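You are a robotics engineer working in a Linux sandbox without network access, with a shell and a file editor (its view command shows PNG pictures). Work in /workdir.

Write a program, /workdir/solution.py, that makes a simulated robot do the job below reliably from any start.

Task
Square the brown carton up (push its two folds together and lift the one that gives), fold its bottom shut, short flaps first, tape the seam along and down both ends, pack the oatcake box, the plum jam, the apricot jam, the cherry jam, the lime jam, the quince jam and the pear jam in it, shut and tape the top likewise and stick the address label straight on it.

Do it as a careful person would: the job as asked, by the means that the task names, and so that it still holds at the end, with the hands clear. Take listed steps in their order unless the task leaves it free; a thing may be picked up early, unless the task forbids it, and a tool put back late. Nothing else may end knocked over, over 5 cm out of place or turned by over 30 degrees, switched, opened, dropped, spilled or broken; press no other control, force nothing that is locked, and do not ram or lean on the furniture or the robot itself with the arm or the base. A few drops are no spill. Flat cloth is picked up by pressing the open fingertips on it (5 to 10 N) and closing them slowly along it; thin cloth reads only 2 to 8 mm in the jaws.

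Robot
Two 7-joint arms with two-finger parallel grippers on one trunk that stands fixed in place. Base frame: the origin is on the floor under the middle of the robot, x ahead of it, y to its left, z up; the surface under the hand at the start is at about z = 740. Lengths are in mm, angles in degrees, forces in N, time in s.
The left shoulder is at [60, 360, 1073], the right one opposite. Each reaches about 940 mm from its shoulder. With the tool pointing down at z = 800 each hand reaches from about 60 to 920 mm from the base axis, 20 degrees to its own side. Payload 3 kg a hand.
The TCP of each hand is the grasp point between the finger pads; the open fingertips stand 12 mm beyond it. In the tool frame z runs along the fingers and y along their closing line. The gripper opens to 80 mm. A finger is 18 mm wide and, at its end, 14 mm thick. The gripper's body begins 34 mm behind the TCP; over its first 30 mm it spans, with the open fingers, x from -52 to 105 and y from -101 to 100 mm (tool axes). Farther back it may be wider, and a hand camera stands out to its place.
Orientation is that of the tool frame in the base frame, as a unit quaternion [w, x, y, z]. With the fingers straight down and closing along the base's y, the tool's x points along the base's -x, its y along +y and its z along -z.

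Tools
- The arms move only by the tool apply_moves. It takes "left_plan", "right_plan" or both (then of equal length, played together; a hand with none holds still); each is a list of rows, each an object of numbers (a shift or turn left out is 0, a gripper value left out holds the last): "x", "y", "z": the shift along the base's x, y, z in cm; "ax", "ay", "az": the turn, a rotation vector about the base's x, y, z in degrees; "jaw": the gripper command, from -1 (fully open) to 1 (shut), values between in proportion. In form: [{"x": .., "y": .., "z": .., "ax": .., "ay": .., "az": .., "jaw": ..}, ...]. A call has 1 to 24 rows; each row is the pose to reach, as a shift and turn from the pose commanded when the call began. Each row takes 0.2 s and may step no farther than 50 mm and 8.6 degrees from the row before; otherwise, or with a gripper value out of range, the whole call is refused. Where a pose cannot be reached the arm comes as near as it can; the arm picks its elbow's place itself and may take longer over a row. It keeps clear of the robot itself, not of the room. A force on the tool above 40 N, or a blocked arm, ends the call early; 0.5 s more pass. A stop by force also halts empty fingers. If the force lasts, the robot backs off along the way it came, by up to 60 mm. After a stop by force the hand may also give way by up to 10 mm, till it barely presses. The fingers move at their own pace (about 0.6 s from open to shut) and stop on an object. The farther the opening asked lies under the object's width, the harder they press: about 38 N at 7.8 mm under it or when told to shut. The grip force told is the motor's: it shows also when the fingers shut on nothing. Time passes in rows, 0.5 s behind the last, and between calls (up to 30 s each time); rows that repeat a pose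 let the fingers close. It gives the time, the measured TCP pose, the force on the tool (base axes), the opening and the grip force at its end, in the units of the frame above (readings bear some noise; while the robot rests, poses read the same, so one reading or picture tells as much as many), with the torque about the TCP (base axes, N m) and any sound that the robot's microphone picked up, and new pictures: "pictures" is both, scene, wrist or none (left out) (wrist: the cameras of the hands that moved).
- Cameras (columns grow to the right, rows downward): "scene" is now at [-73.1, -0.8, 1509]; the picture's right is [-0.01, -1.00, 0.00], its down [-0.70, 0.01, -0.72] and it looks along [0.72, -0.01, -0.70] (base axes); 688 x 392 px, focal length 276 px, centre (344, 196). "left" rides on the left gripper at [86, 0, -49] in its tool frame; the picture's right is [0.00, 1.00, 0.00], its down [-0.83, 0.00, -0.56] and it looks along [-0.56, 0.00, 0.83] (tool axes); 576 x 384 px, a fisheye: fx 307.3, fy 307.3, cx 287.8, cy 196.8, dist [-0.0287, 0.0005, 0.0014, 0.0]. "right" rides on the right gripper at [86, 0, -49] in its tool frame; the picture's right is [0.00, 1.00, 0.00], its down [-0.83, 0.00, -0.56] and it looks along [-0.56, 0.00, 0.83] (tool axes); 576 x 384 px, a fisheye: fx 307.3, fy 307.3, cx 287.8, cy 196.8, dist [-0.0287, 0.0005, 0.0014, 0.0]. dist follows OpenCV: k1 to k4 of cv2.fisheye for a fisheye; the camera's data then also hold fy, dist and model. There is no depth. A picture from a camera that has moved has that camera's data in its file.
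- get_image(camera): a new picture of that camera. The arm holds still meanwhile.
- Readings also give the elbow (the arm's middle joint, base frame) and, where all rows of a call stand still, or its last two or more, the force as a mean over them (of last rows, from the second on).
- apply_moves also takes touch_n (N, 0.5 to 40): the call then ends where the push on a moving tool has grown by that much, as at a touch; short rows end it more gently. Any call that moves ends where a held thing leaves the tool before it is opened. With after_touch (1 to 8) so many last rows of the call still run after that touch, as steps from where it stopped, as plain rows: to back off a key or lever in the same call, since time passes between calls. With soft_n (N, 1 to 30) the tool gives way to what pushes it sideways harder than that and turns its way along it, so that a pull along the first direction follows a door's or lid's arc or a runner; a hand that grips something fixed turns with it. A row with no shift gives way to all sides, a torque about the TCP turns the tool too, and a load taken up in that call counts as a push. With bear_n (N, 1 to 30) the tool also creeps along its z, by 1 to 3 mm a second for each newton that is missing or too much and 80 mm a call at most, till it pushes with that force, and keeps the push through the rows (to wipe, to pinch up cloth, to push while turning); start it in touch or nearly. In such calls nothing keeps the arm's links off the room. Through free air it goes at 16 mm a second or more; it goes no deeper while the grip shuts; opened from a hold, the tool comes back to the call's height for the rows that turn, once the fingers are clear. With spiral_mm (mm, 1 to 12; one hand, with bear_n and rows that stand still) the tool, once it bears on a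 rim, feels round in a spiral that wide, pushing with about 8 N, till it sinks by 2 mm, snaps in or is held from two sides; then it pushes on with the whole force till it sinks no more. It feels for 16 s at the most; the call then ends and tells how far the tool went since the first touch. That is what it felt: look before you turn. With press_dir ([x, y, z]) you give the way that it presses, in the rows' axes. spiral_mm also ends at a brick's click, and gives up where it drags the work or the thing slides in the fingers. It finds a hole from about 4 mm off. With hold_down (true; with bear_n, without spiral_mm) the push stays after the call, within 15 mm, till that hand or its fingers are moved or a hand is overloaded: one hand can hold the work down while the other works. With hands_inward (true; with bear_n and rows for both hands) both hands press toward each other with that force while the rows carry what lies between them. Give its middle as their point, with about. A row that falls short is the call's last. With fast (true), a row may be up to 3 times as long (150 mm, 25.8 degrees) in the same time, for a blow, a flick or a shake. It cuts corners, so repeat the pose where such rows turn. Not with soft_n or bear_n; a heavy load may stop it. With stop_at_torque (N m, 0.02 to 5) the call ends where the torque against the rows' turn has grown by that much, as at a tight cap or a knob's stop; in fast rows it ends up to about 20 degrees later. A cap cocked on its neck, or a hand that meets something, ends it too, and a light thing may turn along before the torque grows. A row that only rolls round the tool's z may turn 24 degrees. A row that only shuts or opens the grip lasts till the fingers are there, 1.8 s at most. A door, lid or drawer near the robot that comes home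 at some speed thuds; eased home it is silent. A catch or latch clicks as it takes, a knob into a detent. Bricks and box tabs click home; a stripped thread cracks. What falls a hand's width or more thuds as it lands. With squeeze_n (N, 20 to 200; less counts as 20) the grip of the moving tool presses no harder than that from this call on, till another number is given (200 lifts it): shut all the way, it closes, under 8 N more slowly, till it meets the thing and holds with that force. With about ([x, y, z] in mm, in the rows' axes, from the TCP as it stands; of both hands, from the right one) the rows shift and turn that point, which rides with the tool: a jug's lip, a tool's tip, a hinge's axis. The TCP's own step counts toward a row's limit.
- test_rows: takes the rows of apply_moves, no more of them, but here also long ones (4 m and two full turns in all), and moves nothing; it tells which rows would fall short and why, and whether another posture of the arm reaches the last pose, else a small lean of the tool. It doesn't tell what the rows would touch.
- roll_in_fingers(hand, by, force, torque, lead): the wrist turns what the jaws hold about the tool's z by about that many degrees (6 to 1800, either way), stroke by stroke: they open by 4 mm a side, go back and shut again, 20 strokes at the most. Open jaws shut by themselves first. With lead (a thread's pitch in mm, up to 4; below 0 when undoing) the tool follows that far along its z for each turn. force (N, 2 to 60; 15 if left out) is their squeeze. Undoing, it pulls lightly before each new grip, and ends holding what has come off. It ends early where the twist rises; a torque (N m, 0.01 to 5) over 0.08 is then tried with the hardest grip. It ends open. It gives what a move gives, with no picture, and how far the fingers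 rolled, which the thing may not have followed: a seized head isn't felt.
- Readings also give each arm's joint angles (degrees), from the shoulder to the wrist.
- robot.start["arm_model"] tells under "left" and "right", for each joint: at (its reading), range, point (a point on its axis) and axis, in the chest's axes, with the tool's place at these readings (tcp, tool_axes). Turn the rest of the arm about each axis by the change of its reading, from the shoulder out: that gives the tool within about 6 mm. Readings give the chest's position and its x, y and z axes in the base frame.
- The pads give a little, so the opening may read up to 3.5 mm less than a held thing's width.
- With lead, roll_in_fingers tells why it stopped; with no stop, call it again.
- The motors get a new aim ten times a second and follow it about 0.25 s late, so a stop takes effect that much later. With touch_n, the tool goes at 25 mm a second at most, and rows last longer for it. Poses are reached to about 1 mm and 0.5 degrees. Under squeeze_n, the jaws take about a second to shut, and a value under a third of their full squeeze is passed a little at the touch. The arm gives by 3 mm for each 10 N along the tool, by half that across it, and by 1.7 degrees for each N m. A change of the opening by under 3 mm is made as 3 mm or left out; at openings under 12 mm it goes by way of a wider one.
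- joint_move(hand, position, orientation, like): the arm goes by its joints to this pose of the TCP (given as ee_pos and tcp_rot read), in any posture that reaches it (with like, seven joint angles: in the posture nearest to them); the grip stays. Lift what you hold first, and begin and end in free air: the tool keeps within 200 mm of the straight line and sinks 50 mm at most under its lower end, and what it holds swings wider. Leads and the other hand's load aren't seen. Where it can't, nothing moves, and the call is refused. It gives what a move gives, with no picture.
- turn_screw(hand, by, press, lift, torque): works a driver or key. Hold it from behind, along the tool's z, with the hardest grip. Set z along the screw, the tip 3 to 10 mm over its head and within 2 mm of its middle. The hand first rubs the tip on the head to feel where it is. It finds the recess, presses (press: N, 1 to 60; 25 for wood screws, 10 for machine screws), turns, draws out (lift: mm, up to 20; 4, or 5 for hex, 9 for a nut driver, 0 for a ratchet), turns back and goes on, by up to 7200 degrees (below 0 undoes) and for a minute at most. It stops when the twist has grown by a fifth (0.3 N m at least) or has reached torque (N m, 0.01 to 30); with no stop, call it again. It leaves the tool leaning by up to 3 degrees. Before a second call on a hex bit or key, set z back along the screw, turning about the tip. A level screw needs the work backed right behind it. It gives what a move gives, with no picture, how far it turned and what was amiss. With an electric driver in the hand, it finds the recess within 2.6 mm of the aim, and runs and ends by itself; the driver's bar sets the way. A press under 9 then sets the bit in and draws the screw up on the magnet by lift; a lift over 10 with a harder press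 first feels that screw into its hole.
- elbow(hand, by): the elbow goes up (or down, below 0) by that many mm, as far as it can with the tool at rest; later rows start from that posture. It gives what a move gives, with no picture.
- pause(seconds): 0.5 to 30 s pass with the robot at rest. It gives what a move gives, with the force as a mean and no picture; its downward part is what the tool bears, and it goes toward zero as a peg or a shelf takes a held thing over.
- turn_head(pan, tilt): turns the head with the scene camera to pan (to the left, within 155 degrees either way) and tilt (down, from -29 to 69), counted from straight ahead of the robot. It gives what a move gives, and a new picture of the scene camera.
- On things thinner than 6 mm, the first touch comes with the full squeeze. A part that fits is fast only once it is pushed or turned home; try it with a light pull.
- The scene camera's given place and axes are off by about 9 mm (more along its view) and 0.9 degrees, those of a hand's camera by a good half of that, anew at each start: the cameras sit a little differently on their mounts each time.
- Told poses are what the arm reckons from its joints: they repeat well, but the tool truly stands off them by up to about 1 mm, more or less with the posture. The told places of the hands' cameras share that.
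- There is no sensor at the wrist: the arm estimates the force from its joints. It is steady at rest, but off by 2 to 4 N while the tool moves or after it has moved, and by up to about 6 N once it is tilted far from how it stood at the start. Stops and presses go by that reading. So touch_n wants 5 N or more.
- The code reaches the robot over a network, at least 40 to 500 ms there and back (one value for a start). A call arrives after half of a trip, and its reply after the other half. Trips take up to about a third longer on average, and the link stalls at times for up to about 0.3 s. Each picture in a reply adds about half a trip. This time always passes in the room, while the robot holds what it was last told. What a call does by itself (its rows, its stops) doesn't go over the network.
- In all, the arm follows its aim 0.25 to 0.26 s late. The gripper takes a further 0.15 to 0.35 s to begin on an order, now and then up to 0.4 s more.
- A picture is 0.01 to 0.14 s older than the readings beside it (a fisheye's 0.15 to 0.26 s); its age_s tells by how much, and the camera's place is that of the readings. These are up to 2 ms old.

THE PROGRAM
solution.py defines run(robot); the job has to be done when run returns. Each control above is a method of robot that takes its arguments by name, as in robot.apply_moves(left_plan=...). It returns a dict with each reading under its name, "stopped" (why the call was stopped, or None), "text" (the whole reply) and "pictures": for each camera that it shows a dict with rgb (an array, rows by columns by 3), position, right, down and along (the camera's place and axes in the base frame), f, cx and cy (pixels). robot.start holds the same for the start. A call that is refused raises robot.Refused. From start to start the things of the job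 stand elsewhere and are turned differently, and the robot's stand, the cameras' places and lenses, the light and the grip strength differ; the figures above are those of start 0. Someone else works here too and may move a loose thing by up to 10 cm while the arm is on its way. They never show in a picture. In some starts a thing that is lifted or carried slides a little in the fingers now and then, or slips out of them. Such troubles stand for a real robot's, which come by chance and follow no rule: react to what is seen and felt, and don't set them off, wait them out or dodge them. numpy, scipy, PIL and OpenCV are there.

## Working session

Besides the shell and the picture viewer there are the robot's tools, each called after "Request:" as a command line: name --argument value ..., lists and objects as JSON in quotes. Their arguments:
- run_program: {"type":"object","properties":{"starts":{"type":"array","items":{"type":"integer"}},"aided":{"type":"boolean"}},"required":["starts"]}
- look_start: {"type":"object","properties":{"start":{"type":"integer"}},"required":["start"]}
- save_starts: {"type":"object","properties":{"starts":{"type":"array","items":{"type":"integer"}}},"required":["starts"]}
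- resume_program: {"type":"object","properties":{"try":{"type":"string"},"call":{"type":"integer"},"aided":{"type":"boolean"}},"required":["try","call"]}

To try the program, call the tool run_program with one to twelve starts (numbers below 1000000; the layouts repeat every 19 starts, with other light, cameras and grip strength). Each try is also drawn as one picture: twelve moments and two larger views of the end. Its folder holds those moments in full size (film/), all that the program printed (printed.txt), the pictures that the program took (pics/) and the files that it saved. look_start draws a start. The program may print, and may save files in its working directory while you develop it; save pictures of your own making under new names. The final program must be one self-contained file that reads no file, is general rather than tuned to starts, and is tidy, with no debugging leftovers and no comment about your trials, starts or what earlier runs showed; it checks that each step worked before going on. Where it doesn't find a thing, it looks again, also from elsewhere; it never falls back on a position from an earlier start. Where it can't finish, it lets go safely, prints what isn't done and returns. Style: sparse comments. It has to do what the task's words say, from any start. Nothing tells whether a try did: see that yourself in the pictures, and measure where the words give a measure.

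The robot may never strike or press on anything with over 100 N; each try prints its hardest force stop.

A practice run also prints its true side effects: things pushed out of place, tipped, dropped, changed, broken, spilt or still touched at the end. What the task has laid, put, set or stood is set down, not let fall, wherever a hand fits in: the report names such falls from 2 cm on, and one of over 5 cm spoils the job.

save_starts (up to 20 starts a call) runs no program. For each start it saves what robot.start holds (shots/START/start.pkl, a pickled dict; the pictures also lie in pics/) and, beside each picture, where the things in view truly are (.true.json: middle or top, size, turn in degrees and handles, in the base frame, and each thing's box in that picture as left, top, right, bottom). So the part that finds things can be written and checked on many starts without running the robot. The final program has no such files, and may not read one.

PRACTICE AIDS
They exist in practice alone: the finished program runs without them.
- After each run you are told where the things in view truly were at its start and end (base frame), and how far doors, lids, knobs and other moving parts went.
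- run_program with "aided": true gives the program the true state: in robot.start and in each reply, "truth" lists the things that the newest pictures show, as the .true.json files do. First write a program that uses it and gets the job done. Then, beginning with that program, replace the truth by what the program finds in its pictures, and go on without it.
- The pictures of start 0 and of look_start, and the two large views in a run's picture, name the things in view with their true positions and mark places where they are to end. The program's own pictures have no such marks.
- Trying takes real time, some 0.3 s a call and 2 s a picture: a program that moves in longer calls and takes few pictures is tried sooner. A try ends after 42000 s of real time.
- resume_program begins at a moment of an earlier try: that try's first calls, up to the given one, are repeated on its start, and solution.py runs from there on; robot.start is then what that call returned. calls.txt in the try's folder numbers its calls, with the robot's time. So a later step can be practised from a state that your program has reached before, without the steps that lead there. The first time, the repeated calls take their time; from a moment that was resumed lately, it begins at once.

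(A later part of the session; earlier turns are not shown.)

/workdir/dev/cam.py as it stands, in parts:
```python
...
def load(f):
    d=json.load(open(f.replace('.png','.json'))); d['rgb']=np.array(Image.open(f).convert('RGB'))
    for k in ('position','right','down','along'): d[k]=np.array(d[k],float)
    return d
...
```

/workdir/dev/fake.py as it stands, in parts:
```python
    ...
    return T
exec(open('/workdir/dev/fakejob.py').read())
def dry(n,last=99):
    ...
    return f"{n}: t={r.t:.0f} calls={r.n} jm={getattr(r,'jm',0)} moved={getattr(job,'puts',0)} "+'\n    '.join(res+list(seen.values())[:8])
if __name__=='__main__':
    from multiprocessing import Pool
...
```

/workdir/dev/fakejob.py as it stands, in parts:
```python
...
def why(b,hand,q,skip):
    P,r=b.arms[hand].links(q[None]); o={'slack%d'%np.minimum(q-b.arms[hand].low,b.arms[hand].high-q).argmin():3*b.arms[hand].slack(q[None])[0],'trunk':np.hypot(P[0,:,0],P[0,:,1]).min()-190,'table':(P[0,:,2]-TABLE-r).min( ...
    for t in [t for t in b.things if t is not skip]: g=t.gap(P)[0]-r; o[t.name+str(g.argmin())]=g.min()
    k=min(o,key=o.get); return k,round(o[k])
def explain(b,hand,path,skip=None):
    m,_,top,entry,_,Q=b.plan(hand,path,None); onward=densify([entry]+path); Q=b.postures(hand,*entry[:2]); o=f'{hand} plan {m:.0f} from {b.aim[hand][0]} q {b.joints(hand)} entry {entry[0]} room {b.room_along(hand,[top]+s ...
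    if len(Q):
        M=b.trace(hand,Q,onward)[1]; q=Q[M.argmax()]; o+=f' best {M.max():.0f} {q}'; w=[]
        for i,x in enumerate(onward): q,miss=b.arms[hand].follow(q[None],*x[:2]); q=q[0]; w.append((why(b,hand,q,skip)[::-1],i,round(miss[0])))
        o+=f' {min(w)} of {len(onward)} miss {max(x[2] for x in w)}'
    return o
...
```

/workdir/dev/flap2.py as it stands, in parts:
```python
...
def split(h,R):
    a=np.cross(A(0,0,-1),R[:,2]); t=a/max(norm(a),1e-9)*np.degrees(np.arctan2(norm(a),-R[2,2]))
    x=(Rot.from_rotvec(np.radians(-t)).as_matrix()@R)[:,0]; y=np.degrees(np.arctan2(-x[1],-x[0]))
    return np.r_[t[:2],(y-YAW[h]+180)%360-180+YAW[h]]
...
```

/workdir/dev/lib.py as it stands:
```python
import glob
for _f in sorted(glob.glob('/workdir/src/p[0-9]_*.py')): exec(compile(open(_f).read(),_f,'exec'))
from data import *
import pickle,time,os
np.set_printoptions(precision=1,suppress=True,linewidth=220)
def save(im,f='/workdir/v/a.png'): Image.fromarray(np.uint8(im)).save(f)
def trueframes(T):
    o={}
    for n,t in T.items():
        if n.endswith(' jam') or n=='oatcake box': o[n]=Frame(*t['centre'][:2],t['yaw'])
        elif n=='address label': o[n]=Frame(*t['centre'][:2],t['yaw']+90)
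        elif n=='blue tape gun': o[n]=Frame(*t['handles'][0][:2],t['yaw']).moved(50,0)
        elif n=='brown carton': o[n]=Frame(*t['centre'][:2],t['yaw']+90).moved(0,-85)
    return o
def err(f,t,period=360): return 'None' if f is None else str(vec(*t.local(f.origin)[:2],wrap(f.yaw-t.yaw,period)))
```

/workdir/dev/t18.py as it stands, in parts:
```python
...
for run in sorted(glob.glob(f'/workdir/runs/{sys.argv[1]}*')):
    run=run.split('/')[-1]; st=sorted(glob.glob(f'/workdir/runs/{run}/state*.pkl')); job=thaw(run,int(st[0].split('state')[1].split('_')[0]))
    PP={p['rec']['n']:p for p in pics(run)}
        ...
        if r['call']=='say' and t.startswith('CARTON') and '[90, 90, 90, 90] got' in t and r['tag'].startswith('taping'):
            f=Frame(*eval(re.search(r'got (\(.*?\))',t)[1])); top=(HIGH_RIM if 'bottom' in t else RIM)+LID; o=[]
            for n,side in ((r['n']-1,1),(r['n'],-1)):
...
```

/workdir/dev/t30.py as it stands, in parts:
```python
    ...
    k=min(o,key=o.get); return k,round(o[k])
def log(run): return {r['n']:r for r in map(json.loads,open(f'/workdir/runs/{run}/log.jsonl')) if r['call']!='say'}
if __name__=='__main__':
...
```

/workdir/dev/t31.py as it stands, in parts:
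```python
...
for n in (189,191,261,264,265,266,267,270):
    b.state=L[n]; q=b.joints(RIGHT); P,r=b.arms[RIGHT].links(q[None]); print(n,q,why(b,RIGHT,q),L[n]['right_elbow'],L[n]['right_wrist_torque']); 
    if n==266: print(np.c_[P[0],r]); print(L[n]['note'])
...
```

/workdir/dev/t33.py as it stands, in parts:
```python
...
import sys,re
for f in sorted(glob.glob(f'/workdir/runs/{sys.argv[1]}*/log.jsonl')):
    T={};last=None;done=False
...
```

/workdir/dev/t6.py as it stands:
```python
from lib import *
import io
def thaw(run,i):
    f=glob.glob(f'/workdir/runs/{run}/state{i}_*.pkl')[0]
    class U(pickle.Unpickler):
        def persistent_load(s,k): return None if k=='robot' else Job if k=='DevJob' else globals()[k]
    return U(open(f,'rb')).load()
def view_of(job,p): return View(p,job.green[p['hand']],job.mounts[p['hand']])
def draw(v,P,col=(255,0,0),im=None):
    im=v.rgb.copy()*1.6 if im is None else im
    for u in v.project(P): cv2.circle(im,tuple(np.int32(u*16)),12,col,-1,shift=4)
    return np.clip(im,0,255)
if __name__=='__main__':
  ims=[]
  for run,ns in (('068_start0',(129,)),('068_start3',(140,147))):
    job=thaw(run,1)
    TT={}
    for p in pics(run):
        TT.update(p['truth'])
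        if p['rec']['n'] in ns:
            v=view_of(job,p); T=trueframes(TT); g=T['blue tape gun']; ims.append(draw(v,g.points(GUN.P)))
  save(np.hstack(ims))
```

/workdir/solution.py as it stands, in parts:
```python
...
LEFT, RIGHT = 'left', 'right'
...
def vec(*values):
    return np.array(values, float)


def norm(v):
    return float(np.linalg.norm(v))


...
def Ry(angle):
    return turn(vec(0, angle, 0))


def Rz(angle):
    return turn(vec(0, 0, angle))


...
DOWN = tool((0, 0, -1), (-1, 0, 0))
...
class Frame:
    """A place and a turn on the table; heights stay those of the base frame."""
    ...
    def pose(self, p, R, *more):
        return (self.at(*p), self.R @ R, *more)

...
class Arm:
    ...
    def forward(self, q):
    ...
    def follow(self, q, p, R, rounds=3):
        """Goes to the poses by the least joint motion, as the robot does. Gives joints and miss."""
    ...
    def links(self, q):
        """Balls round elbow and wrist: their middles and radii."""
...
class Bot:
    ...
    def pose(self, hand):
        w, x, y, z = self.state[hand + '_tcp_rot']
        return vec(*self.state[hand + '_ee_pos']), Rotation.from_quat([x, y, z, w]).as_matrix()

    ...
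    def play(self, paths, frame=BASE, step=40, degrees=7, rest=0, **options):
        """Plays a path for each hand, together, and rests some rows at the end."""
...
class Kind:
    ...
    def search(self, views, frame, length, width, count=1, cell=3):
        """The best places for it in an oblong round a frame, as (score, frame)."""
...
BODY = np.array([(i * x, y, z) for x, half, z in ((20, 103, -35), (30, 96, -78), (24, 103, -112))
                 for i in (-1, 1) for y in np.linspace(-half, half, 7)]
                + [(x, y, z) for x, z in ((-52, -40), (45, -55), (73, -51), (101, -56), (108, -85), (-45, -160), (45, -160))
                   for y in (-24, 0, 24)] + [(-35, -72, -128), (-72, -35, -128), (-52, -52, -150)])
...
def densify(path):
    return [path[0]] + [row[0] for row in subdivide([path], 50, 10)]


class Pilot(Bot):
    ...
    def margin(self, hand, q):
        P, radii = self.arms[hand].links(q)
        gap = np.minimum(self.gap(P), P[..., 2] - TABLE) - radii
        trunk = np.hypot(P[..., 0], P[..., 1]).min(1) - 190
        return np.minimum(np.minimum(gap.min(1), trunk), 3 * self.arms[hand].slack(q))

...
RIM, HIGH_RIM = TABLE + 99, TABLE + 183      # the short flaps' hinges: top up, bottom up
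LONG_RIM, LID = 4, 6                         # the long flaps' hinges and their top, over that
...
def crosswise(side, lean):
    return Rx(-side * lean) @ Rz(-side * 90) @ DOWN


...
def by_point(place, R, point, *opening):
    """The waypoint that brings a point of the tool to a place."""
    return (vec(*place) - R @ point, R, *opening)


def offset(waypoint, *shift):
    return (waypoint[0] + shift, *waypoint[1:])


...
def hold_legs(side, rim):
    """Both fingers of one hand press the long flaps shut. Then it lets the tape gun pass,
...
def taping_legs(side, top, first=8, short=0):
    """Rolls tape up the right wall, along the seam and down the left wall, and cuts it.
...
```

```bash
cd /workdir; python3 dev/lg.py 081_start9 425 439 | cut -c1-260; python3 - <<'E'
import json
for s in (9,6,18):
  for l in open(f'/workdir/runs/081_start{s}/log.jsonl'):
    r=json.loads(l); w=r.get('where','')
    if 'run_tape' in w and int(w.split('run_tape:')[1].split('>')[0]) in (1622,1623,1624,1625,1629,1630,1631): print(s,r['n'],r['call'],w[-32:],[round(x) for x in r['left_joint angles']],[round(x) for x in r['left_elbow']],r['note'][:100])
E
sed -n '1620,1632p' solution.py; python3 dev/lg.py 081_start9 THINGS
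```

```text
425 apply tape:1591>run_tape:1624>play:237 l[635 38 860]F[1 2 8]w39 r[585 -245 1017]F[2 0 -5]w22 heard: snap, rip, rip
426 apply tape:1591>run_tape:1624>play:237 l[635 38 860]F[1 2 8]w39 r[594 -191 1035]F[3 -1 -3]w22 
427 apply press:285>shift:263>play:237 l[635 38 860]F[1 2 8]w39 r[594 -191 1034]F[3 -1 0]w22 heard: rip
428 apply press:285>shift:263>play:237 l[635 38 860]F[1 2 8]w39 r[594 -191 1034]F[3 -1 0]w22 
429 apply press:285>shift:263>play:237 l[635 38 860]F[1 2 8]w39 r[594 -191 1034]F[3 -1 0]w22 
430 apply press:285>shift:263>play:237 l[635 38 860]F[1 2 8]w39 r[594 -190 1034]F[2 -1 2]w22 
431 apply tape:1591>run_tape:1627>play:237 l[635 38 860]F[2 0 8]w39 r[609 -105 1034]F[3 -3 4]w22 heard: rip, rip
432 apply tape:1591>run_tape:1628>play:237 l[634 38 867]F[0 1 -1]w40 r[609 -105 1034]F[2 -2 5]w22 
433 apply tape:1591>run_tape:1629>play:237 l[648 383 1145]F[0 -1 0]w80 r[609 -105 1034]F[1 -1 3]w22 
434 apply tape:1591>run_tape:1630>play:237 l[648 383 1145]F[0 -1 0]w80 r[632 25 1042]F[0 -2 7]w22 heard: rip, rip
435 apply tape:1591>run_tape:1630>play:237 l[648 383 1145]F[0 0 0]w80 r[654 155 1027]F[2 -2 3]w22 heard: rip, rip
436 apply tape:1591>run_tape:1630>play:237 l[648 383 1144]F[1 0 0]w80 r[668 237 959]F[2 1 -2]w22 
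437 apply tape:1591>run_tape:1631>play:237 l[648 383 1144]F[0 2 -1]w80 r[669 237 959]F[2 -2 -4]w22 the left forearm leant on something, up to 53 N / row 1 (left hand): the arm was blocked (forearm on something outside)
437 FAIL <lambda>:1742>tape:1591>run_tape:1631>play:237>send:252>check_stop:259 Stopped('stopped in row 1 (left hand): the arm was blocked (forearm on something outside)')
438 get_i   
439 get_i   
9 164 apply_moves tape:1591>run_tape:1623>play:237 [-13, 33, 41, 106, 10, 43, -86] [289, 357, 1306] 
9 165 apply_moves tape:1591>run_tape:1624>play:237 [-13, 33, 41, 106, 10, 43, -86] [289, 357, 1305] heard: rip, rip
9 166 apply_moves tape:1591>run_tape:1624>play:237 [-13, 33, 41, 106, 10, 43, -86] [289, 357, 1305] heard: rip
9 167 apply_moves 625>press:285>shift:263>play:237 [-13, 33, 41, 106, 10, 43, -86] [289, 357, 1305] 
9 170 apply_moves tape:1591>run_tape:1629>play:237 [-34, 13, 34, 81, 3, 90, -103] [199, 399, 1366] 
9 171 apply_moves tape:1591>run_tape:1630>play:237 [-34, 13, 34, 81, 3, 90, -103] [199, 399, 1366] heard: rip, rip
9 172 apply_moves tape:1591>run_tape:1630>play:237 [-34, 13, 34, 81, 3, 90, -103] [199, 399, 1366] heard: rip, rip
9 173 apply_moves tape:1591>run_tape:1630>play:237 [-34, 13, 34, 81, 3, 90, -103] [199, 399, 1366] 
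9 174 apply_moves tape:1591>run_tape:1631>play:237 [4, 39, 41, 91, -19, 54, -55] [302, 290, 1281] 
9 424 apply_moves tape:1591>run_tape:1623>play:237 [6, 35, 21, 107, 26, 36, -98] [301, 306, 1287] heard: rip
9 425 apply_moves tape:1591>run_tape:1624>play:237 [6, 35, 21, 107, 26, 36, -98] [301, 306, 1287] heard: snap, rip, rip
9 426 apply_moves tape:1591>run_tape:1624>play:237 [6, 35, 21, 107, 26, 36, -98] [301, 306, 1287] 
9 427 apply_moves 625>press:285>shift:263>play:237 [6, 35, 21, 107, 26, 36, -98] [301, 306, 1287] heard: rip
9 428 apply_moves 625>press:285>shift:263>play:237 [6, 35, 21, 107, 26, 36, -98] [301, 306, 1287] 
9 429 apply_moves 625>press:285>shift:263>play:237 [6, 35, 21, 107, 26, 36, -98] [301, 306, 1287] 
9 430 apply_moves 625>press:285>shift:263>play:237 [6, 35, 21, 107, 26, 36, -98] [301, 306, 1287] 
9 433 apply_moves tape:1591>run_tape:1629>play:237 [-14, 6, 9, 99, 9, 77, -107] [177, 375, 1378] 
9 434 apply_moves tape:1591>run_tape:1630>play:237 [-14, 7, 9, 99, 9, 77, -107] [177, 375, 1378] heard: rip, rip
9 435 apply_moves tape:1591>run_tape:1630>play:237 [-14, 7, 9, 99, 9, 77, -107] [177, 375, 1378] heard: rip, rip
9 436 apply_moves tape:1591>run_tape:1630>play:237 [-14, 7, 9, 99, 9, 77, -107] [177, 375, 1378] 
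9 437 apply_moves tape:1591>run_tape:1631>play:237 [-75, 26, 82, 99, -16, 78, -90] [178, 481, 1352] the left forearm leant on something, up to 53 N / stopped in row 1 (left hand): the arm was blocked 
6 174 apply_moves tape:1591>run_tape:1623>play:237 [-14, 33, 43, 107, 8, 43, -86] [289, 359, 1306] 
6 175 apply_moves tape:1591>run_tape:1624>play:237 [-14, 33, 43, 107, 8, 43, -85] [289, 359, 1306] heard: rip, rip
6 176 apply_moves tape:1591>run_tape:1624>play:237 [-14, 33, 43, 107, 8, 43, -85] [289, 359, 1306] heard: rip
6 177 apply_moves 625>press:285>shift:263>play:237 [-14, 33, 43, 107, 8, 43, -85] [289, 359, 1306] 
6 180 apply_moves tape:1591>run_tape:1629>play:237 [-36, 13, 36, 81, 2, 91, -103] [200, 401, 1365] 
6 181 apply_moves tape:1591>run_tape:1630>play:237 [-35, 13, 36, 81, 2, 91, -103] [200, 401, 1365] heard: rip, rip
6 182 apply_moves tape:1591>run_tape:1630>play:237 [-35, 13, 36, 81, 2, 91, -103] [200, 401, 1365] heard: rip, rip
6 183 apply_moves tape:1591>run_tape:1630>play:237 [-35, 13, 36, 81, 2, 91, -103] [200, 401, 1365] 
6 184 apply_moves tape:1591>run_tape:1631>play:237 [-4, 44, 52, 91, -29, 57, -49] [320, 312, 1265] 
6 421 apply_moves tape:1591>run_tape:1623>play:237 [5, 35, 22, 108, 27, 36, -99] [299, 308, 1289] heard: rip
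6 422 apply_moves tape:1591>run_tape:1624>play:237 [5, 35, 22, 108, 27, 36, -99] [299, 308, 1289] heard: snap, rip, rip
6 423 apply_moves tape:1591>run_tape:1624>play:237 [5, 35, 22, 108, 27, 36, -99] [299, 308, 1289] heard: rip
6 424 apply_moves 625>press:285>shift:263>play:237 [5, 35, 22, 108, 27, 36, -99] [299, 308, 1289] 
6 425 apply_moves 625>press:285>shift:263>play:237 [5, 35, 22, 108, 27, 36, -99] [299, 308, 1289] 
6 426 apply_moves 625>press:285>shift:263>play:237 [5, 35, 22, 108, 27, 36, -99] [299, 308, 1289] 
6 427 apply_moves 625>press:285>shift:263>play:237 [5, 35, 22, 108, 27, 36, -99] [299, 308, 1289] 
6 430 apply_moves tape:1591>run_tape:1629>play:237 [-14, 6, 9, 100, 9, 77, -108] [173, 375, 1379] 
6 431 apply_moves tape:1591>run_tape:1630>play:237 [-14, 6, 9, 100, 9, 77, -108] [173, 375, 1379] heard: rip, rip
6 432 apply_moves tape:1591>run_tape:1630>play:237 [-14, 6, 9, 100, 9, 77, -108] [173, 375, 1379] heard: rip, rip
6 433 apply_moves tape:1591>run_tape:1630>play:237 [-14, 6, 9, 100, 9, 77, -108] [173, 375, 1379] 
6 434 apply_moves tape:1591>run_tape:1631>play:237 [2, 47, 42, 94, -28, 47, -48] [330, 295, 1245] 
18 172 apply_moves tape:1591>run_tape:1623>play:237 [-10, 29, 38, 109, 15, 41, -88] [277, 347, 1317] 
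18 173 apply_moves tape:1591>run_tape:1624>play:237 [-10, 29, 38, 109, 15, 41, -88] [277, 347, 1317] heard: rip, rip
18 174 apply_moves tape:1591>run_tape:1624>play:237 [-10, 29, 38, 109, 15, 41, -88] [277, 347, 1317] heard: rip
18 175 apply_moves 625>press:285>shift:263>play:237 [-10, 29, 38, 109, 15, 41, -88] [277, 347, 1317] 
18 178 apply_moves tape:1591>run_tape:1629>play:237 [-31, 7, 27, 87, 7, 89, -104] [176, 385, 1377] 
18 179 apply_moves tape:1591>run_tape:1630>play:237 [-31, 7, 27, 87, 6, 89, -104] [177, 386, 1377] heard: rip, rip
18 180 apply_moves tape:1591>run_tape:1630>play:237 [-31, 7, 27, 87, 6, 89, -104] [177, 386, 1377] heard: rip, rip
18 181 apply_moves tape:1591>run_tape:1630>play:237 [-31, 7, 27, 87, 7, 89, -104] [177, 386, 1377] 
18 182 apply_moves tape:1591>run_tape:1631>play:237 [6, 36, 38, 93, -16, 53, -54] [294, 286, 1289] 
18 442 apply_moves tape:1591>run_tape:1623>play:237 [2, 35, 25, 109, 24, 35, -97] [301, 316, 1289] heard: rip
18 443 apply_moves tape:1591>run_tape:1624>play:237 [2, 35, 25, 109, 24, 35, -97] [301, 316, 1289] heard: snap, rip, rip
18 444 apply_moves tape:1591>run_tape:1624>play:237 [2, 35, 25, 109, 24, 35, -97] [302, 316, 1288] heard: rip
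18 445 apply_moves 625>press:285>shift:263>play:237 [2, 35, 25, 109, 24, 35, -97] [302, 316, 1288] 
18 446 apply_moves 625>press:285>shift:263>play:237 [2, 35, 25, 109, 24, 35, -97] [302, 316, 1288] 
18 449 apply_moves tape:1591>run_tape:1629>play:237 [-18, 6, 13, 100, 9, 76, -108] [173, 377, 1379] 
18 450 apply_moves tape:1591>run_tape:1630>play:237 [-18, 6, 13, 100, 9, 76, -108] [173, 377, 1379] heard: rip, rip
18 451 apply_moves tape:1591>run_tape:1630>play:237 [-18, 6, 13, 100, 9, 76, -108] [173, 377, 1379] heard: rip, rip
18 452 apply_moves tape:1591>run_tape:1630>play:237 [-18, 6, 13, 100, 9, 76, -108] [173, 377, 1379] 
18 453 apply_moves tape:1591>run_tape:1631>play:237 [8, 43, 34, 95, -19, 44, -53] [316, 277, 1258] 
        self.carton.blocks = bounds(shape(SHUT))
        bot.play(down, frame, step=25, rest=2)
        tare = bot.force(RIGHT)[2]
        bot.play(meet, frame, step=4, rest=2)
        bot.play(up, frame, step=5, degrees=3, rest=2)
        sink = bot.press({RIGHT: -UP}, lambda: bot.force(RIGHT)[2] - tare, 9, 5.6, 10)
        first, second, corner, end, cut, away = ({RIGHT: leg} for leg in taping_legs(-1, rim + LID, short=sink)[4:])
        bot.play(first, frame, step=8, rest=2)
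        bot.play(ease, frame, step=4)
        bot.play(aside, frame)
        bot.play(second, frame, step=8, degrees=4, rest=2)
        bot.play(back, frame)
        bot.play(stay, frame, step=5, rest=2)
20 THINGS [('oatca', 658, 442, 43), ('label', 845, 296, 0), ('tape ', 796, -393, 10), ('flat ', 722, -15, 1), ('lime ', 606, -286, 0), ('quinc', 578, -426, 0), ('plum ', 613, 284, 0), ('apric', 559, 390, 0), ('cherr', 690, 257, 0), ('pear ', 691, -286, 0)] table 530 -12 0.0 597.5
```

View /workdir/runs/081_start9/film.png

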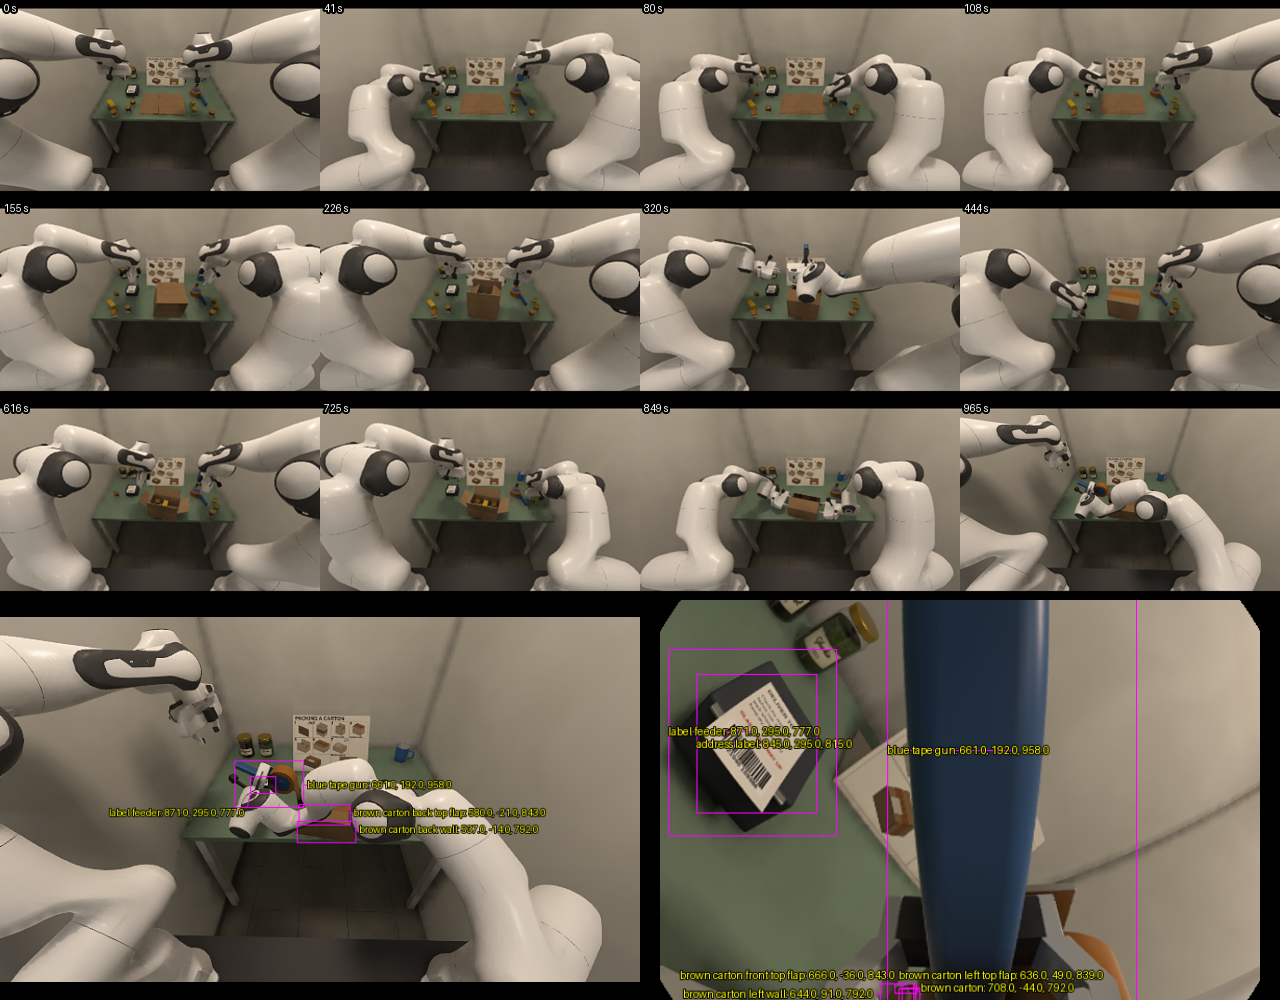

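```bash
cd /workdir/dev; cat > t34.py <<'E'
from t6 import *
import sys
def chain(arm,q):
    tcp,R,P,X=arm.forward(q[None]); B,r=arm.links(q[None]); B=B[0]
    seg=lambda a,b,ra,n,name:[(a+(b-a)*t,ra,name) for t in np.linspace(0,1,n)]
    o=seg(P[0,1],P[0,2],65,6,'upper')+[(P[0,3],70,'elbow')]+seg(B[1],P[0,4],55,9,'fore')+[(B[4],60,'w1'),(B[5],60,'w2'),(B[6],58,'w3'),(tcp[0]-160*R[0,:,2],50,'flange')]
    return o+[(tcp[0]+R[0]@b,0,'hand') for b in BODY]
for run in sorted(glob.glob(f'/workdir/runs/{sys.argv[1]}*')):
    run=run.split('/')[-1]; st=sorted(glob.glob(f'/workdir/runs/{run}/state*.pkl')); job=thaw(run,int(st[0].split('state')[1].split('_')[0])); b=job.bot
    src=open(f'/workdir/runs/{run}/solution.py').read().split('\n'); ln=[i+1 for i,l in enumerate(src) if 'bot.play(back, frame)' in l][0]
    prev=None;fr=None
    for l in open(f'/workdir/runs/{run}/log.jsonl'):
        r=json.loads(l)
        if r['call']=='say' and r['text'].startswith('CARTON'): fr=Frame(*eval(__import__('re').search(r'got (\(.*?\))',r['text'])[1])); rim=HIGH_RIM if 'bottom' in r['text'] else RIM
        if f'run_tape:{ln}>' in r.get('where','') and f'run_tape:{ln}>' not in prev['where']:
            q=vec(*prev['left_joint angles']); qr=vec(*prev['right_joint angles']); Rr=chain(b.arms[RIGHT],qr); legs=hold_legs(1,rim); o=[]
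            for w in densify([fr.pose(*x) for x in legs[3][-1:]+legs[4]]):
                q=b.arms[LEFT].follow(q[None],*w[:2],5)[0][0]; L=chain(b.arms[LEFT],q)
                o.append(min((round(norm(a[0]-c[0])-a[1]-c[1]),a[2],c[2]) for a in L for c in Rr))
            print(run,r['n'],'R',qr.round(),vec(*prev['right_elbow']).round(),'\n   L model',q.round(),'real',vec(*r['left_joint angles']).round(),min(o),o.index(min(o)),len(o),[x[0] for x in o])
        if 'where' in r: prev=r
E
python3 t34.py 081; python3 t34.py 075 | cut -c1-200
```

```text
081_start12 197 R [  44.   54.   16.   68. -120.   72. -124.] [ 261. -134. 1197.] 
   L model [ 19.  32.  21.  93.  -3.  52. -64.] real [ -1.  41.  48.  92. -24.  56. -52.] (-2, 'fore', 'fore') 15 16 [171, 144, 114, 92, 83, 76, 83, 92, 83, 77, 79, 93, 70, 45, 21, -2]
081_start16 196 R [  45.   51.   14.   71. -120.   69. -123.] [ 254. -135. 1209.] 
   L model [  8.  36.  35.  93. -13.  53. -55.] real [  5.  37.  39.  92. -17.  54. -53.] (9, 'fore', 'fore') 15 16 [172, 140, 111, 90, 82, 76, 84, 91, 85, 80, 86, 97, 71, 52, 28, 9]
081_start17 188 R [  51.   52.    4.   69. -113.   66. -121.] [ 243. -124. 1205.] 
   L model [ -1.  42.  48.  91. -26.  56. -50.] real [ -1.  42.  47.  90. -25.  56. -50.] (6, 'fore', 'w2') 15 16 [170, 139, 110, 90, 81, 75, 84, 97, 92, 88, 97, 109, 83, 59, 34, 6]
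081_start18 182 R [  49.   51.    8.   70. -116.   67. -122.] [ 246. -129. 1209.] 
   L model [  5.  37.  38.  93. -16.  53. -54.] real [  6.  36.  38.  93. -16.  53. -54.] (9, 'fore', 'fore') 15 16 [171, 139, 110, 89, 81, 74, 83, 93, 87, 84, 92, 103, 77, 54, 31, 9]
081_start18 453 R [  52.   60.    5.   66. -116.   68. -116.] [ 250. -110. 1162.] 
   L model [ 15.  41.  26.  95. -10.  44. -58.] real [  8.  43.  34.  95. -19.  44. -53.] (9, 'fore', 'fore') 15 16 [163, 130, 102, 83, 75, 72, 84, 81, 77, 79, 94, 89, 70, 49, 29, 9]
081_start6 184 R [  42.   54.   19.   67. -122.   73. -125.] [ 267. -138. 1194.] 
   L model [  3.  39.  42.  92. -19.  55. -55.] real [ -4.  44.  52.  91. -29.  57. -49.] (8, 'fore', 'fore') 15 16 [172, 146, 116, 95, 84, 77, 84, 93, 83, 77, 76, 89, 66, 43, 28, 8]
081_start6 434 R [  45.   60.   15.   68. -123.   72. -117.] [ 266. -123. 1163.] 
   L model [ 17.  40.  23.  95.  -8.  44. -60.] real [  2.  47.  42.  94. -28.  47. -48.] (4, 'fore', 'fore') 15 16 [169, 135, 107, 87, 79, 74, 84, 75, 68, 69, 79, 73, 55, 40, 23, 4]
081_start9 174 R [  46.   54.   12.   65. -117.   70. -125.] [ 258. -129. 1191.] 
   L model [  4.  39.  41.  91. -19.  55. -55.] real [  4.  39.  41.  91. -19.  54. -55.] (10, 'fore', 'fore') 15 16 [171, 143, 114, 93, 83, 76, 84, 97, 91, 84, 87, 101, 77, 56, 31, 10]
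081_start9 437 R [  36.   62.   29.   69. -133.   77. -121.] [ 289. -142. 1156.] 
   L model [ 18.  41.  22.  93.  -8.  44. -60.] real [-75.  26.  82.  99. -16.  78. -90.] (-4, 'fore', 'fore') 15 16 [170, 137, 108, 88, 79, 73, 82, 72, 59, 56, 61, 59, 37, 20, 14, -4]
075_start10 225 R [  46.   55.   18.   64. -114.   76. -129.] [ 255. -125. 1189.] 
   L model [ 14.  33.  27.  94.  -7.  52. -59.] real [  2.  38.  42.  93. -20.  54. -52.] (6, 'fore', 'fore') 15 16 [162, 129, 101, 83, 75, 72, 84, 96, 91, 85, 91, 103, 78, 53, 30, 6]
075_start10 267 R [  45.   58.   19.   60. -114.   77. -130.] [ 259. -122. 1175.] 
   L model [  1.  38.  44.  93. -21.  54. -53.] real [ -2.  40.  48.  93. -25.  55. -51.] (14, 'fore', 'fore') 15 16 [163, 130, 102, 83, 75, 72, 83, 98, 92, 84, 87, 102, 78, 54, 35, 14]
075_start10 510 R [  50.   63.   10.   60. -111.   74. -122.] [ 253. -106. 1144.] 
   L model [  2.  47.  42.  94. -28.  47. -49.] real [  3.  46.  41.  95. -26.  46. -49.] (22, 'fore', 'fore') 15 16 [151, 118, 91, 75, 67, 68, 84, 85, 82, 83, 96, 91, 69, 54, 40, 22]
075_start14 211 R [  47.   56.   13.   62. -111.   74. -129.] [ 254. -122. 1183.] 
   L model [ 15.  34.  26.  91.  -7.  53. -61.] real [ 10.  36.  32.  91. -12.  54. -58.] (5, 'fore', 'fore') 15 16 [164, 130, 102, 84, 76, 72, 84, 101, 96, 92, 96, 105, 80, 55, 30, 5]
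075_start14 267 R [  50.   54.    8.   65. -108.   71. -126.] [ 245. -120. 1195.] 
   L model [  5.  38.  39.  92. -17.  54. -54.] real [  6.  37.  38.  91. -16.  54. -54.] (13, 'fore', 'fore') 15 16 [162, 129, 101, 83, 75, 72, 84, 100, 96, 95, 103, 107, 84, 59, 35, 13]
075_start2 181 R [  45.   56.   18.   62. -113.   76. -129.] [ 258. -125. 1183.] 
   L model [  3.  39.  42.  92. -19.  54. -53.] real [  2.  39.  44.  92. -21.  55. -53.] (11, 'fore', 'fore') 15 16 [163, 129, 100, 81, 73, 70, 82, 96, 91, 85, 89, 104, 77, 55, 33, 11]
075_start2 489 R [  50.   62.   10.   62. -112.   74. -122.] [ 254. -108. 1149.] 
   L model [ 17.  40.  23.  95.  -8.  43. -59.] real [  6.  44.  37.  94. -22.  45. -51.] (9, 'fore', 'fore') 15 16 [150, 117, 90, 74, 67, 68, 84, 83, 80, 82, 96, 89, 71, 49, 31, 9]
075_start4 195 R [  49.   56.   11.   62. -109.   73. -129.] [ 250. -119. 1185.] 
   L model [ 22.  33.  18.  92.  -1.  53. -64.] real [ 13.  34.  29.  92.  -9.  52. -59.] (3, 'fore', 'fore') 15 16 [161, 127, 99, 81, 73, 71, 84, 101, 97, 94, 101, 102, 76, 52, 28, 3]
075_start4 431 R [  50.   63.   10.   61. -112.   73. -122.] [ 255. -108. 1146.] 
   L model [ 19.  41.  21.  93.  -6.  44. -61.] real [  7.  45.  36.  93. -22.  46. -51.] (9, 'fore', 'fore') 15 16 [151, 118, 91, 75, 68, 69, 85, 86, 83, 86, 99, 94, 74, 51, 30, 9]
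075_start7 170 R [  45.   61.   21.   55. -113.   80. -134.] [ 260. -117. 1160.] 
   L model [ -4.  43.  52.  92. -29.  57. -49.] real [ -3.  43.  51.  91. -28.  57. -49.] (8, 'fore', 'w2') 15 16 [157, 124, 97, 80, 73, 72, 87, 104, 98, 89, 92, 106, 84, 59, 34, 8]
075_start7 224 R [  46.   58.   20.   59. -112.   78. -132.] [ 255. -118. 1174.] 
   L model [ -5.  44.  53.  92. -30.  57. -46.] real [ -5.  44.  53.  92. -30.  57. -46.] (1, 'fore', 'w2') 15 16 [150, 116, 90, 75, 67, 68, 85, 99, 95, 89, 96, 103, 78, 52, 26, 1]
075_start7 456 R [  40.   70.   33.   55. -126.   84. -130.] [ 277. -120. 1118.] 
   L model [ 15.  41.  26.  95. -11.  44. -58.] real [ -6.  54.  54.  93. -42.  52. -41.] (10, 'fore', 'fore') 15 16 [147, 114, 88, 73, 66, 68, 85, 79, 73, 67, 75, 79, 53, 35, 24, 10]
075_start8 175 R [  43.   59.   21.   59. -116.   77. -131.] [ 265. -126. 1171.] 
   L model [ 19.  34.  21.  91.  -3.  53. -64.] real [  1.  41.  45.  90. -22.  56. -53.] (3, 'fore', 'fore') 15 16 [161, 130, 102, 84, 76, 72, 84, 100, 94, 87, 89, 103, 79, 52, 29, 3]
075_start8 422 R [  49.   63.   10.   60. -112.   73. -123.] [ 256. -109. 1144.] 
   L model [  4.  47.  40.  92. -26.  47. -50.] real [  5.  47.  40.  92. -26.  47. -50.] (20, 'fore', 'fore') 15 16 [152, 118, 92, 76, 68, 69, 84, 86, 82, 84, 97, 91, 70, 56, 38, 20]
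075_start8 491 R [  49.   63.   10.   61. -112.   73. -123.] [ 256. -109. 1146.] 
   L model [  3.  48.  41.  92. -27.  48. -49.] real [  4.  47.  40.  92. -26.  47. -50.] (20, 'fore', 'fore') 15 16 [151, 118, 91, 75, 68, 69, 85, 85, 82, 84, 97, 91, 70, 56, 39, 20]
```

```bash
cd /workdir/dev; cat > t35.py <<'E'
from t6 import *
import sys,re
exec(open('t34.py').read().split('for run in')[0].split('import sys')[1])
def arr(c): return np.array([x[0] for x in c]),np.array([x[1] for x in c])
def dist(a,b): return (np.linalg.norm(a[0][:,None]-b[0],axis=2)-a[1][:,None]-b[1]).min()
cases=[]
for run in sorted(glob.glob('/workdir/runs/081*')+glob.glob('/workdir/runs/075_start[278]')):
    run=run.split('/')[-1]; st=sorted(glob.glob(f'/workdir/runs/{run}/state*.pkl')); job=thaw(run,int(st[0].split('state')[1].split('_')[0])); b=job.bot
    src=open(f'/workdir/runs/{run}/solution.py').read().split('\n'); ln=[i+1 for i,l in enumerate(src) if 'bot.play(back, frame)' in l][0]
    for l in open(f'/workdir/runs/{run}/log.jsonl'):
        r=json.loads(l)
        if r['call']=='say' and r['text'].startswith('CARTON'): fr=Frame(*eval(re.search(r'got (\(.*?\))',r['text'])[1])); rim=HIGH_RIM if 'bottom' in r['text'] else RIM
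        if f'run_tape:{ln}>' in r.get('where','') and f'run_tape:{ln}>' not in prev['where']:
            qr=vec(*prev['right_joint angles']); Rs=[arr(chain(b.arms[RIGHT],qr))]
            for w in densify([fr.pose(*x) for x in sum(taping_legs(-1,rim+LID)[6:9],[])]):
                qr=b.arms[RIGHT].follow(qr[None],*w[:2],5)[0][0]; Rs.append(arr(chain(b.arms[RIGHT],qr)))
            cases.append((b,fr,rim,vec(*prev['left_joint angles']),Rs))
        if 'where' in r: prev=r
for x,y,R,name in [(0,-45,crosswise(1,10),'now'),(45,-45,crosswise(1,10),''),(45,-20,crosswise(1,10),''),(0,-45,crosswise(1,0),'l0'),(45,-45,crosswise(1,0),'l0'),(45,-45,crosswise(1,20),'l20'),(45,-70,crosswise(1,10),''),(45,-45,Ry(15)@DOWN,'len15'),(60,-45,Ry(0)@DOWN,'len0'),(45,-45,Ry(25)@DOWN,'len25'),(55,-45,Ry(15)@Rz(180)@DOWN,'len15r')]:
    o=[];m=[]
    for b,fr,rim,q,Rs in cases:
        top=rim+LID; stay=by_point((x,y,top),R,(0,0,12)); legs=hold_legs(1,rim)
        for w in densify([fr.pose(*v) for v in legs[3][-1:]+[(legs[4][0][0],R),offset(stay,0,0,200),stay]]):
            q=b.arms[LEFT].follow(q[None],*w[:2],5)[0][0]
        L=arr(chain(b.arms[LEFT],q)); d=[dist(L,r) for r in Rs]; o.append((d[0],min(d))); m.append(b.margin(LEFT,q[None])[0])
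    o=np.array(o); print(x,y,name,'start',o[:,0].min().round(),o[:,0].mean().round(),'all',o[:,1].min().round(),o[:,1].mean().round(),'margin',round(min(m)))
E
python3 t35.py
```

```text
0 -45 now start -13.0 -2.0 all -15.0 -13.0 margin 78
45 -45  start -23.0 5.0 all -23.0 -2.0 margin 78
45 -20  start -23.0 5.0 all -23.0 -14.0 margin 78
0 -45 l0 start -11.0 3.0 all -11.0 1.0 margin 100
45 -45 l0 start -16.0 7.0 all -16.0 6.0 margin 100
45 -45 l20 start -31.0 -3.0 all -32.0 -28.0 margin 53
45 -70  start -19.0 3.0 all -19.0 2.0 margin 78
45 -45 len15 start -78.0 -26.0 all -78.0 -27.0 margin -73
60 -45 len0 start -95.0 1.0 all -98.0 -1.0 margin -78
45 -45 len25 start -63.0 -45.0 all -63.0 -45.0 margin -54
55 -45 len15r start -69.0 -37.0 all -69.0 -38.0 margin -39
```

```bash
cd /workdir/dev; python3 - <<'E'
s=open('t35.py').read().split('for x,y,R,name in')[0]
exec(s)
def swivel(arm,q,d):
    p,R,_,_=arm.forward(q[None])
    for _ in range(abs(d)):
        _,_,P,X=arm.forward(q[None]); J=np.concatenate([np.cross(X[0],p[0]-P[0]),X[0]*300],1).T; n=np.linalg.svd(J)[2][-1]; n*=np.sign(n[2])*np.sign(d)
        q=arm.follow((q+n*3)[None],p[0],R[0],3)[0][0]
    return q
for k in (3,8):
    b,fr,rim,q0,Rs=cases[k]; top=rim+LID
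    for lean,y in ((10,-45),(0,-45),(-10,-45),(0,-80),(0,0)):
        R=crosswise(1,lean); stay=by_point((0,y,top),R,(0,0,12)); legs=hold_legs(1,rim); q=q0
        for w in densify([fr.pose(*v) for v in legs[3][-1:]+[(legs[4][0][0],R),offset(stay,0,0,200),stay]]): q=b.arms[LEFT].follow(q[None],*w[:2],5)[0][0]
        o=[]
        for d in range(-20,31,10):
            s=swivel(b.arms[LEFT],q,d); L=arr(chain(b.arms[LEFT],s)); o.append((s[:3].round().astype(int).tolist(),round(b.arms[LEFT].forward(s[None])[2][0,3,2]),round(min(dist(L,r) for r in Rs))))
        print(rim,lean,y,o)
    L=chain(b.arms[LEFT],q); print(np.array([x[0] for x in L[5:20]]).T); print(Rs[0][0][5:20].T)
E
```

```text
923.0 10 -45 [([22, 32, 16], 1298, -11), ([7, 37, 35], 1286, -14), ([-6, 45, 52], 1262, -14), ([-14, 57, 67], 1220, -42), ([-19, 71, 81], 1162, -57), ([-19, 87, 95], 1094, -47)]
923.0 0 -45 [([26, 35, 15], 1288, -10), ([11, 39, 34], 1277, 1), ([-1, 47, 52], 1251, -2), ([-9, 59, 69], 1209, -40), ([-13, 74, 84], 1153, -64), ([-12, 89, 99], 1090, -59)]
923.0 -10 -45 [([30, 38, 13], 1274, -13), ([16, 42, 33], 1262, -1), ([4, 50, 52], 1237, 6), ([-3, 62, 70], 1196, -42), ([-6, 76, 86], 1143, -81), ([-5, 91, 102], 1087, -75)]
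923.0 0 -80 [([30, 38, 14], 1274, -17), ([15, 42, 33], 1262, -5), ([4, 50, 52], 1237, 3), ([-4, 62, 69], 1196, -45), ([-7, 76, 85], 1143, -80), ([-7, 90, 100], 1086, -72)]
923.0 0 0 [([21, 31, 16], 1303, -7), ([5, 35, 35], 1292, -10), ([-8, 44, 53], 1267, -9), ([-16, 56, 69], 1224, -34), ([-20, 72, 84], 1165, -49), ([-20, 88, 97], 1096, -46)]
[[ 276.6  320.7  380.   403.5  427.   450.5  474.   497.6  521.1  544.6  568.1  622.3  513.9  616.6  616.6]
 [ 388.8  328.   331.6  296.1  260.6  225.   189.5  153.9  118.4   82.8   47.3   83.1   11.4  -26.1  -26.1]
 [1301.5 1267.3 1324.6 1302.5 1280.5 1258.4 1236.3 1214.3 1192.2 1170.1 1148.  1148.  1148.  1181.  1101. ]]
[[ 246.8  255.4  292.8  311.7  330.6  349.5  368.4  387.4  406.3  425.2  444.1  436.1  452.1  429.8  507.5]
 [-167.3 -118.5 -100.6  -61.1  -21.7   17.7   57.2   96.6  136.1  175.5  215.   189.2  240.7  300.8  282.1]
 [1240.1 1174.2 1245.5 1225.8 1206.  1186.3 1166.5 1146.8 1127.  1107.3 1087.5 1028.4 1146.6 1052.  1049.6]]
923.0 10 -45 [([52, 33, -18], 1296, -34), ([35, 31, 1], 1300, -21), ([19, 33, 21], 1296, -10), ([4, 38, 39], 1282, -14), ([-8, 47, 56], 1254, -20), ([-15, 60, 71], 1208, -44)]
923.0 0 -45 [([54, 35, -19], 1287, -38), ([38, 33, 1], 1291, -22), ([21, 35, 21], 1287, -11), ([7, 41, 40], 1271, 1), ([-4, 50, 58], 1241, -8), ([-11, 63, 74], 1194, -43)]
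923.0 -10 -45 [([56, 38, -20], 1274, -46), ([40, 37, 1], 1278, -26), ([24, 39, 21], 1272, -11), ([11, 44, 41], 1256, -2), ([0, 54, 60], 1224, -8), ([-5, 67, 76], 1178, -47)]
923.0 0 -80 [([55, 38, -19], 1274, -48), ([40, 36, 1], 1278, -29), ([24, 38, 21], 1273, -15), ([11, 44, 40], 1256, -6), ([0, 54, 58], 1225, -10), ([-6, 67, 75], 1179, -50)]
923.0 0 0 [([52, 32, -20], 1301, -25), ([35, 30, 0], 1305, -12), ([18, 32, 20], 1301, -7), ([3, 37, 39], 1288, -10), ([-10, 46, 57], 1259, -13), ([-17, 59, 72], 1212, -36)]
[[ 217.7  271.8  317.9  347.   376.2  405.4  434.5  463.7  492.8  522.   551.1  594.9  507.4  616.2  616.2]
 [ 308.5  261.4  243.7  217.2  190.6  164.1  137.6  111.1   84.5   58.    31.5   79.5  -16.6  -27.7  -27.7]
 [1341.7 1301.  1367.1 1339.7 1312.3 1284.9 1257.5 1230.1 1202.7 1175.3 1147.9 1148.  1147.9 1181.  1101. ]]
[[ 242.8  260.5  298.1  318.1  338.1  358.1  378.2  398.2  418.2  438.2  458.2  457.6  458.8  435.   514.5]
 [-183.9 -134.4 -110.5  -73.8  -37.    -0.2   36.6   73.3  110.1  146.9  183.7  148.9  218.4  260.6  252.8]
 [1260.9 1197.2 1266.7 1243.2 1219.8 1196.3 1172.8 1149.4 1125.9 1102.4 1079.  1024.  1133.9 1030.6 1034.6]]
```

```bash
cd /workdir/dev; cat > t36.py <<'E'
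s=open('t35.py').read().split('for x,y,R,name in')[0].replace("cases.append((b,fr,rim,vec(*prev['left_joint angles']),Rs))","cases.append((b,fr,rim,vec(*prev['left_joint angles']),vec(*prev['right_joint angles'])))")
exec(s)
def swivel(arm,q,d):
    p,R,_,_=arm.forward(q[None])
    for _ in range(abs(d)):
        _,_,P,X=arm.forward(q[None]); J=np.concatenate([np.cross(X[0],p[0]-P[0]),X[0]*300],1).T; n=np.linalg.svd(J)[2][-1]; n*=np.sign(n[2])*np.sign(d)
        q=arm.follow((q+n*3)[None],p[0],R[0],3)[0][0]
    return q
exec('def why'+open('fakejob.py').read().split('def why')[1].split('def explain')[0])
if __name__=='__main__':
  for k in (3,8,10,11):
    b,fr,rim,q,qr0=cases[k]; top=rim+LID; legs=hold_legs(1,rim); b.things=[]; b.table=Frame(530,-12,0)
    for w in densify([fr.pose(*v) for v in legs[3][-1:]+legs[4]+legs[5]]): q=b.arms[LEFT].follow(q[None],*w[:2],5)[0][0]
    L=arr(chain(b.arms[LEFT],q))
    for d in range(-30,11,8):
        qr=q1=swivel(b.arms[RIGHT],qr0,d); ds=[dist(L,arr(chain(b.arms[RIGHT],qr)))]; m=[]
        T=taping_legs(-1,top)
        for w in densify([fr.pose(*x) for x in sum(T[6:9],[])]):
            qr=b.arms[RIGHT].follow(qr[None],*w[:2],5)[0][0]; ds.append(dist(L,arr(chain(b.arms[RIGHT],qr)))); m.append(why(b,RIGHT,qr,None)[::-1])
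        for w in densify([fr.pose(*x) for x in T[8][-1:]+T[9]]): qr=b.arms[RIGHT].follow(qr[None],*w[:2],5)[0][0]; m.append(why(b,RIGHT,qr,None)[::-1])
        print(rim,d,q1.round(),b.arms[RIGHT].forward(q1[None])[2][0,3].round(),round(min(ds)),min(m),qr.round())
E
python3 t36.py; python3 - <<'E'
import pickle
m=pickle.load(open('/workdir/shots/0/start.pkl','rb'))['arm_model']['right']; print(m['range'])
E
```

```text
923.0 -30 [  78.   64.  -43.   59.  -62.   55. -133.] [ 181.  -69. 1158.] -11 (-92, 'trunk') [ 145.   30. -122.  133. -124.   33.  -37.]
923.0 -22 [  70.   60.  -27.   58.  -76.   61. -131.] [ 200.  -81. 1170.] -12 (-59, 'trunk') [  86.  -25.  -50.  138. -134.   67.  -64.]
923.0 -14 [  62.   57.  -10.   58.  -90.   67. -130.] [ 220.  -94. 1176.] -12 (-20, 'trunk') [  61.  -17.  -27.  137. -131.   59.  -58.]
923.0 -6 [  53.   57.    7.   58. -102.   74. -131.] [ 240. -108. 1177.] -12 (17, 'trunk') [  37.  -15.   -6.  136. -129.   54.  -54.]
923.0 2 [  44.   59.   24.   59. -115.   80. -133.] [ 261. -122. 1172.] -12 (47, 'trunk') [  13.  -16.   16.  135. -127.   50.  -50.]
923.0 10 [  36.   63.   40.   60. -128.   86. -136.] [ 281. -136. 1161.] -12 (48, 'trunk') [ -16.  -21.   43.  134. -125.   42.  -44.]
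923.0 -30 [  79.   62.  -46.   67.  -75.   46. -121.] [ 175.  -71. 1171.] 1 (-80, 'trunk') [ 150.   28. -125.  134. -120.   37.  -42.]
923.0 -22 [  71.   57.  -30.   66.  -88.   53. -120.] [ 196.  -86. 1188.] 1 (-50, 'trunk') [  84.  -24.  -47.  138. -131.   70.  -65.]
923.0 -14 [  62.   53.  -14.   67. -100.   60. -121.] [ 219. -103. 1197.] 0 (-15, 'trunk') [  60.  -17.  -25.  137. -127.   62.  -59.]
923.0 -6 [  52.   53.    4.   67. -111.   67. -122.] [ 242. -121. 1200.] -10 (20, 'trunk') [  37.  -15.   -5.  137. -125.   57.  -56.]
923.0 2 [  41.   54.   21.   68. -122.   73. -125.] [ 267. -139. 1195.] -14 (47, 'trunk') [  14.  -16.   17.  136. -124.   52.  -53.]
923.0 10 [  32.   58.   37.   69. -134.   79. -129.] [ 291. -158. 1183.] -19 (50, 'trunk') [ -15.  -21.   42.  135. -121.   45.  -47.]
923.0 -30 [  84.   66.  -56.   69.  -67.   39. -121.] [ 159.  -61. 1160.] -8 (-113, 'trunk') [ 131.   42. -115.  130. -123.   23.  -28.]
923.0 -22 [  78.   59.  -42.   68.  -81.   47. -119.] [ 179.  -76. 1182.] -8 (-71, 'trunk') [  98.  -34.  -59.  139. -138.   75.  -70.]
923.0 -14 [  69.   54.  -25.   68.  -94.   54. -119.] [ 202.  -93. 1196.] -8 (-39, 'trunk') [  75.  -20.  -40.  137. -131.   64.  -61.]
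923.0 -6 [  59.   52.   -8.   68. -105.   61. -120.] [ 225. -110. 1204.] -8 (-2, 'trunk') [  52.  -16.  -19.  136. -129.   58.  -57.]
923.0 2 [  48.   52.    9.   69. -116.   68. -122.] [ 250. -129. 1205.] -8 (30, 'trunk') [  29.  -15.    1.  136. -127.   54.  -53.]
923.0 10 [  38.   54.   26.   70. -127.   74. -125.] [ 275. -148. 1198.] -9 (58, 'trunk') [   5.  -16.   24.  135. -126.   49.  -50.]
923.0 -30 [  84.   64.  -54.   70.  -71.   41. -120.] [ 157.  -63. 1169.] -7 (-97, 'trunk') [ 138.   35. -119.  132. -123.   29.  -33.]
923.0 -22 [  77.   57.  -38.   69.  -85.   48. -118.] [ 179.  -79. 1190.] -7 (-69, 'trunk') [  94.  -31.  -56.  139. -136.   72.  -68.]
923.0 -14 [  68.   53.  -22.   69.  -97.   55. -119.] [ 202.  -96. 1203.] -7 (-34, 'trunk') [  70.  -19.  -35.  137. -131.   62.  -60.]
923.0 -6 [  57.   51.   -5.   70. -108.   62. -120.] [ 227. -114. 1209.] -7 (3, 'trunk') [  47.  -16.  -15.  137. -129.   57.  -56.]
923.0 2 [  46.   51.   13.   71. -118.   69. -122.] [ 252. -133. 1209.] -7 (33, 'trunk') [  25.  -15.    6.  136. -127.   53.  -52.]
923.0 10 [  36.   54.   29.   72. -129.   75. -126.] [ 278. -153. 1200.] -7 (63, 'trunk') [  -0.  -17.   29.  135. -126.   47.  -48.]
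[[-164.0, 164.0], [-99.0, 99.0], [-164.0, 164.0], [6.0, 174.0], [-164.0, 164.0], [-33.0, 179.0], [-209.0, 119.0]]
```

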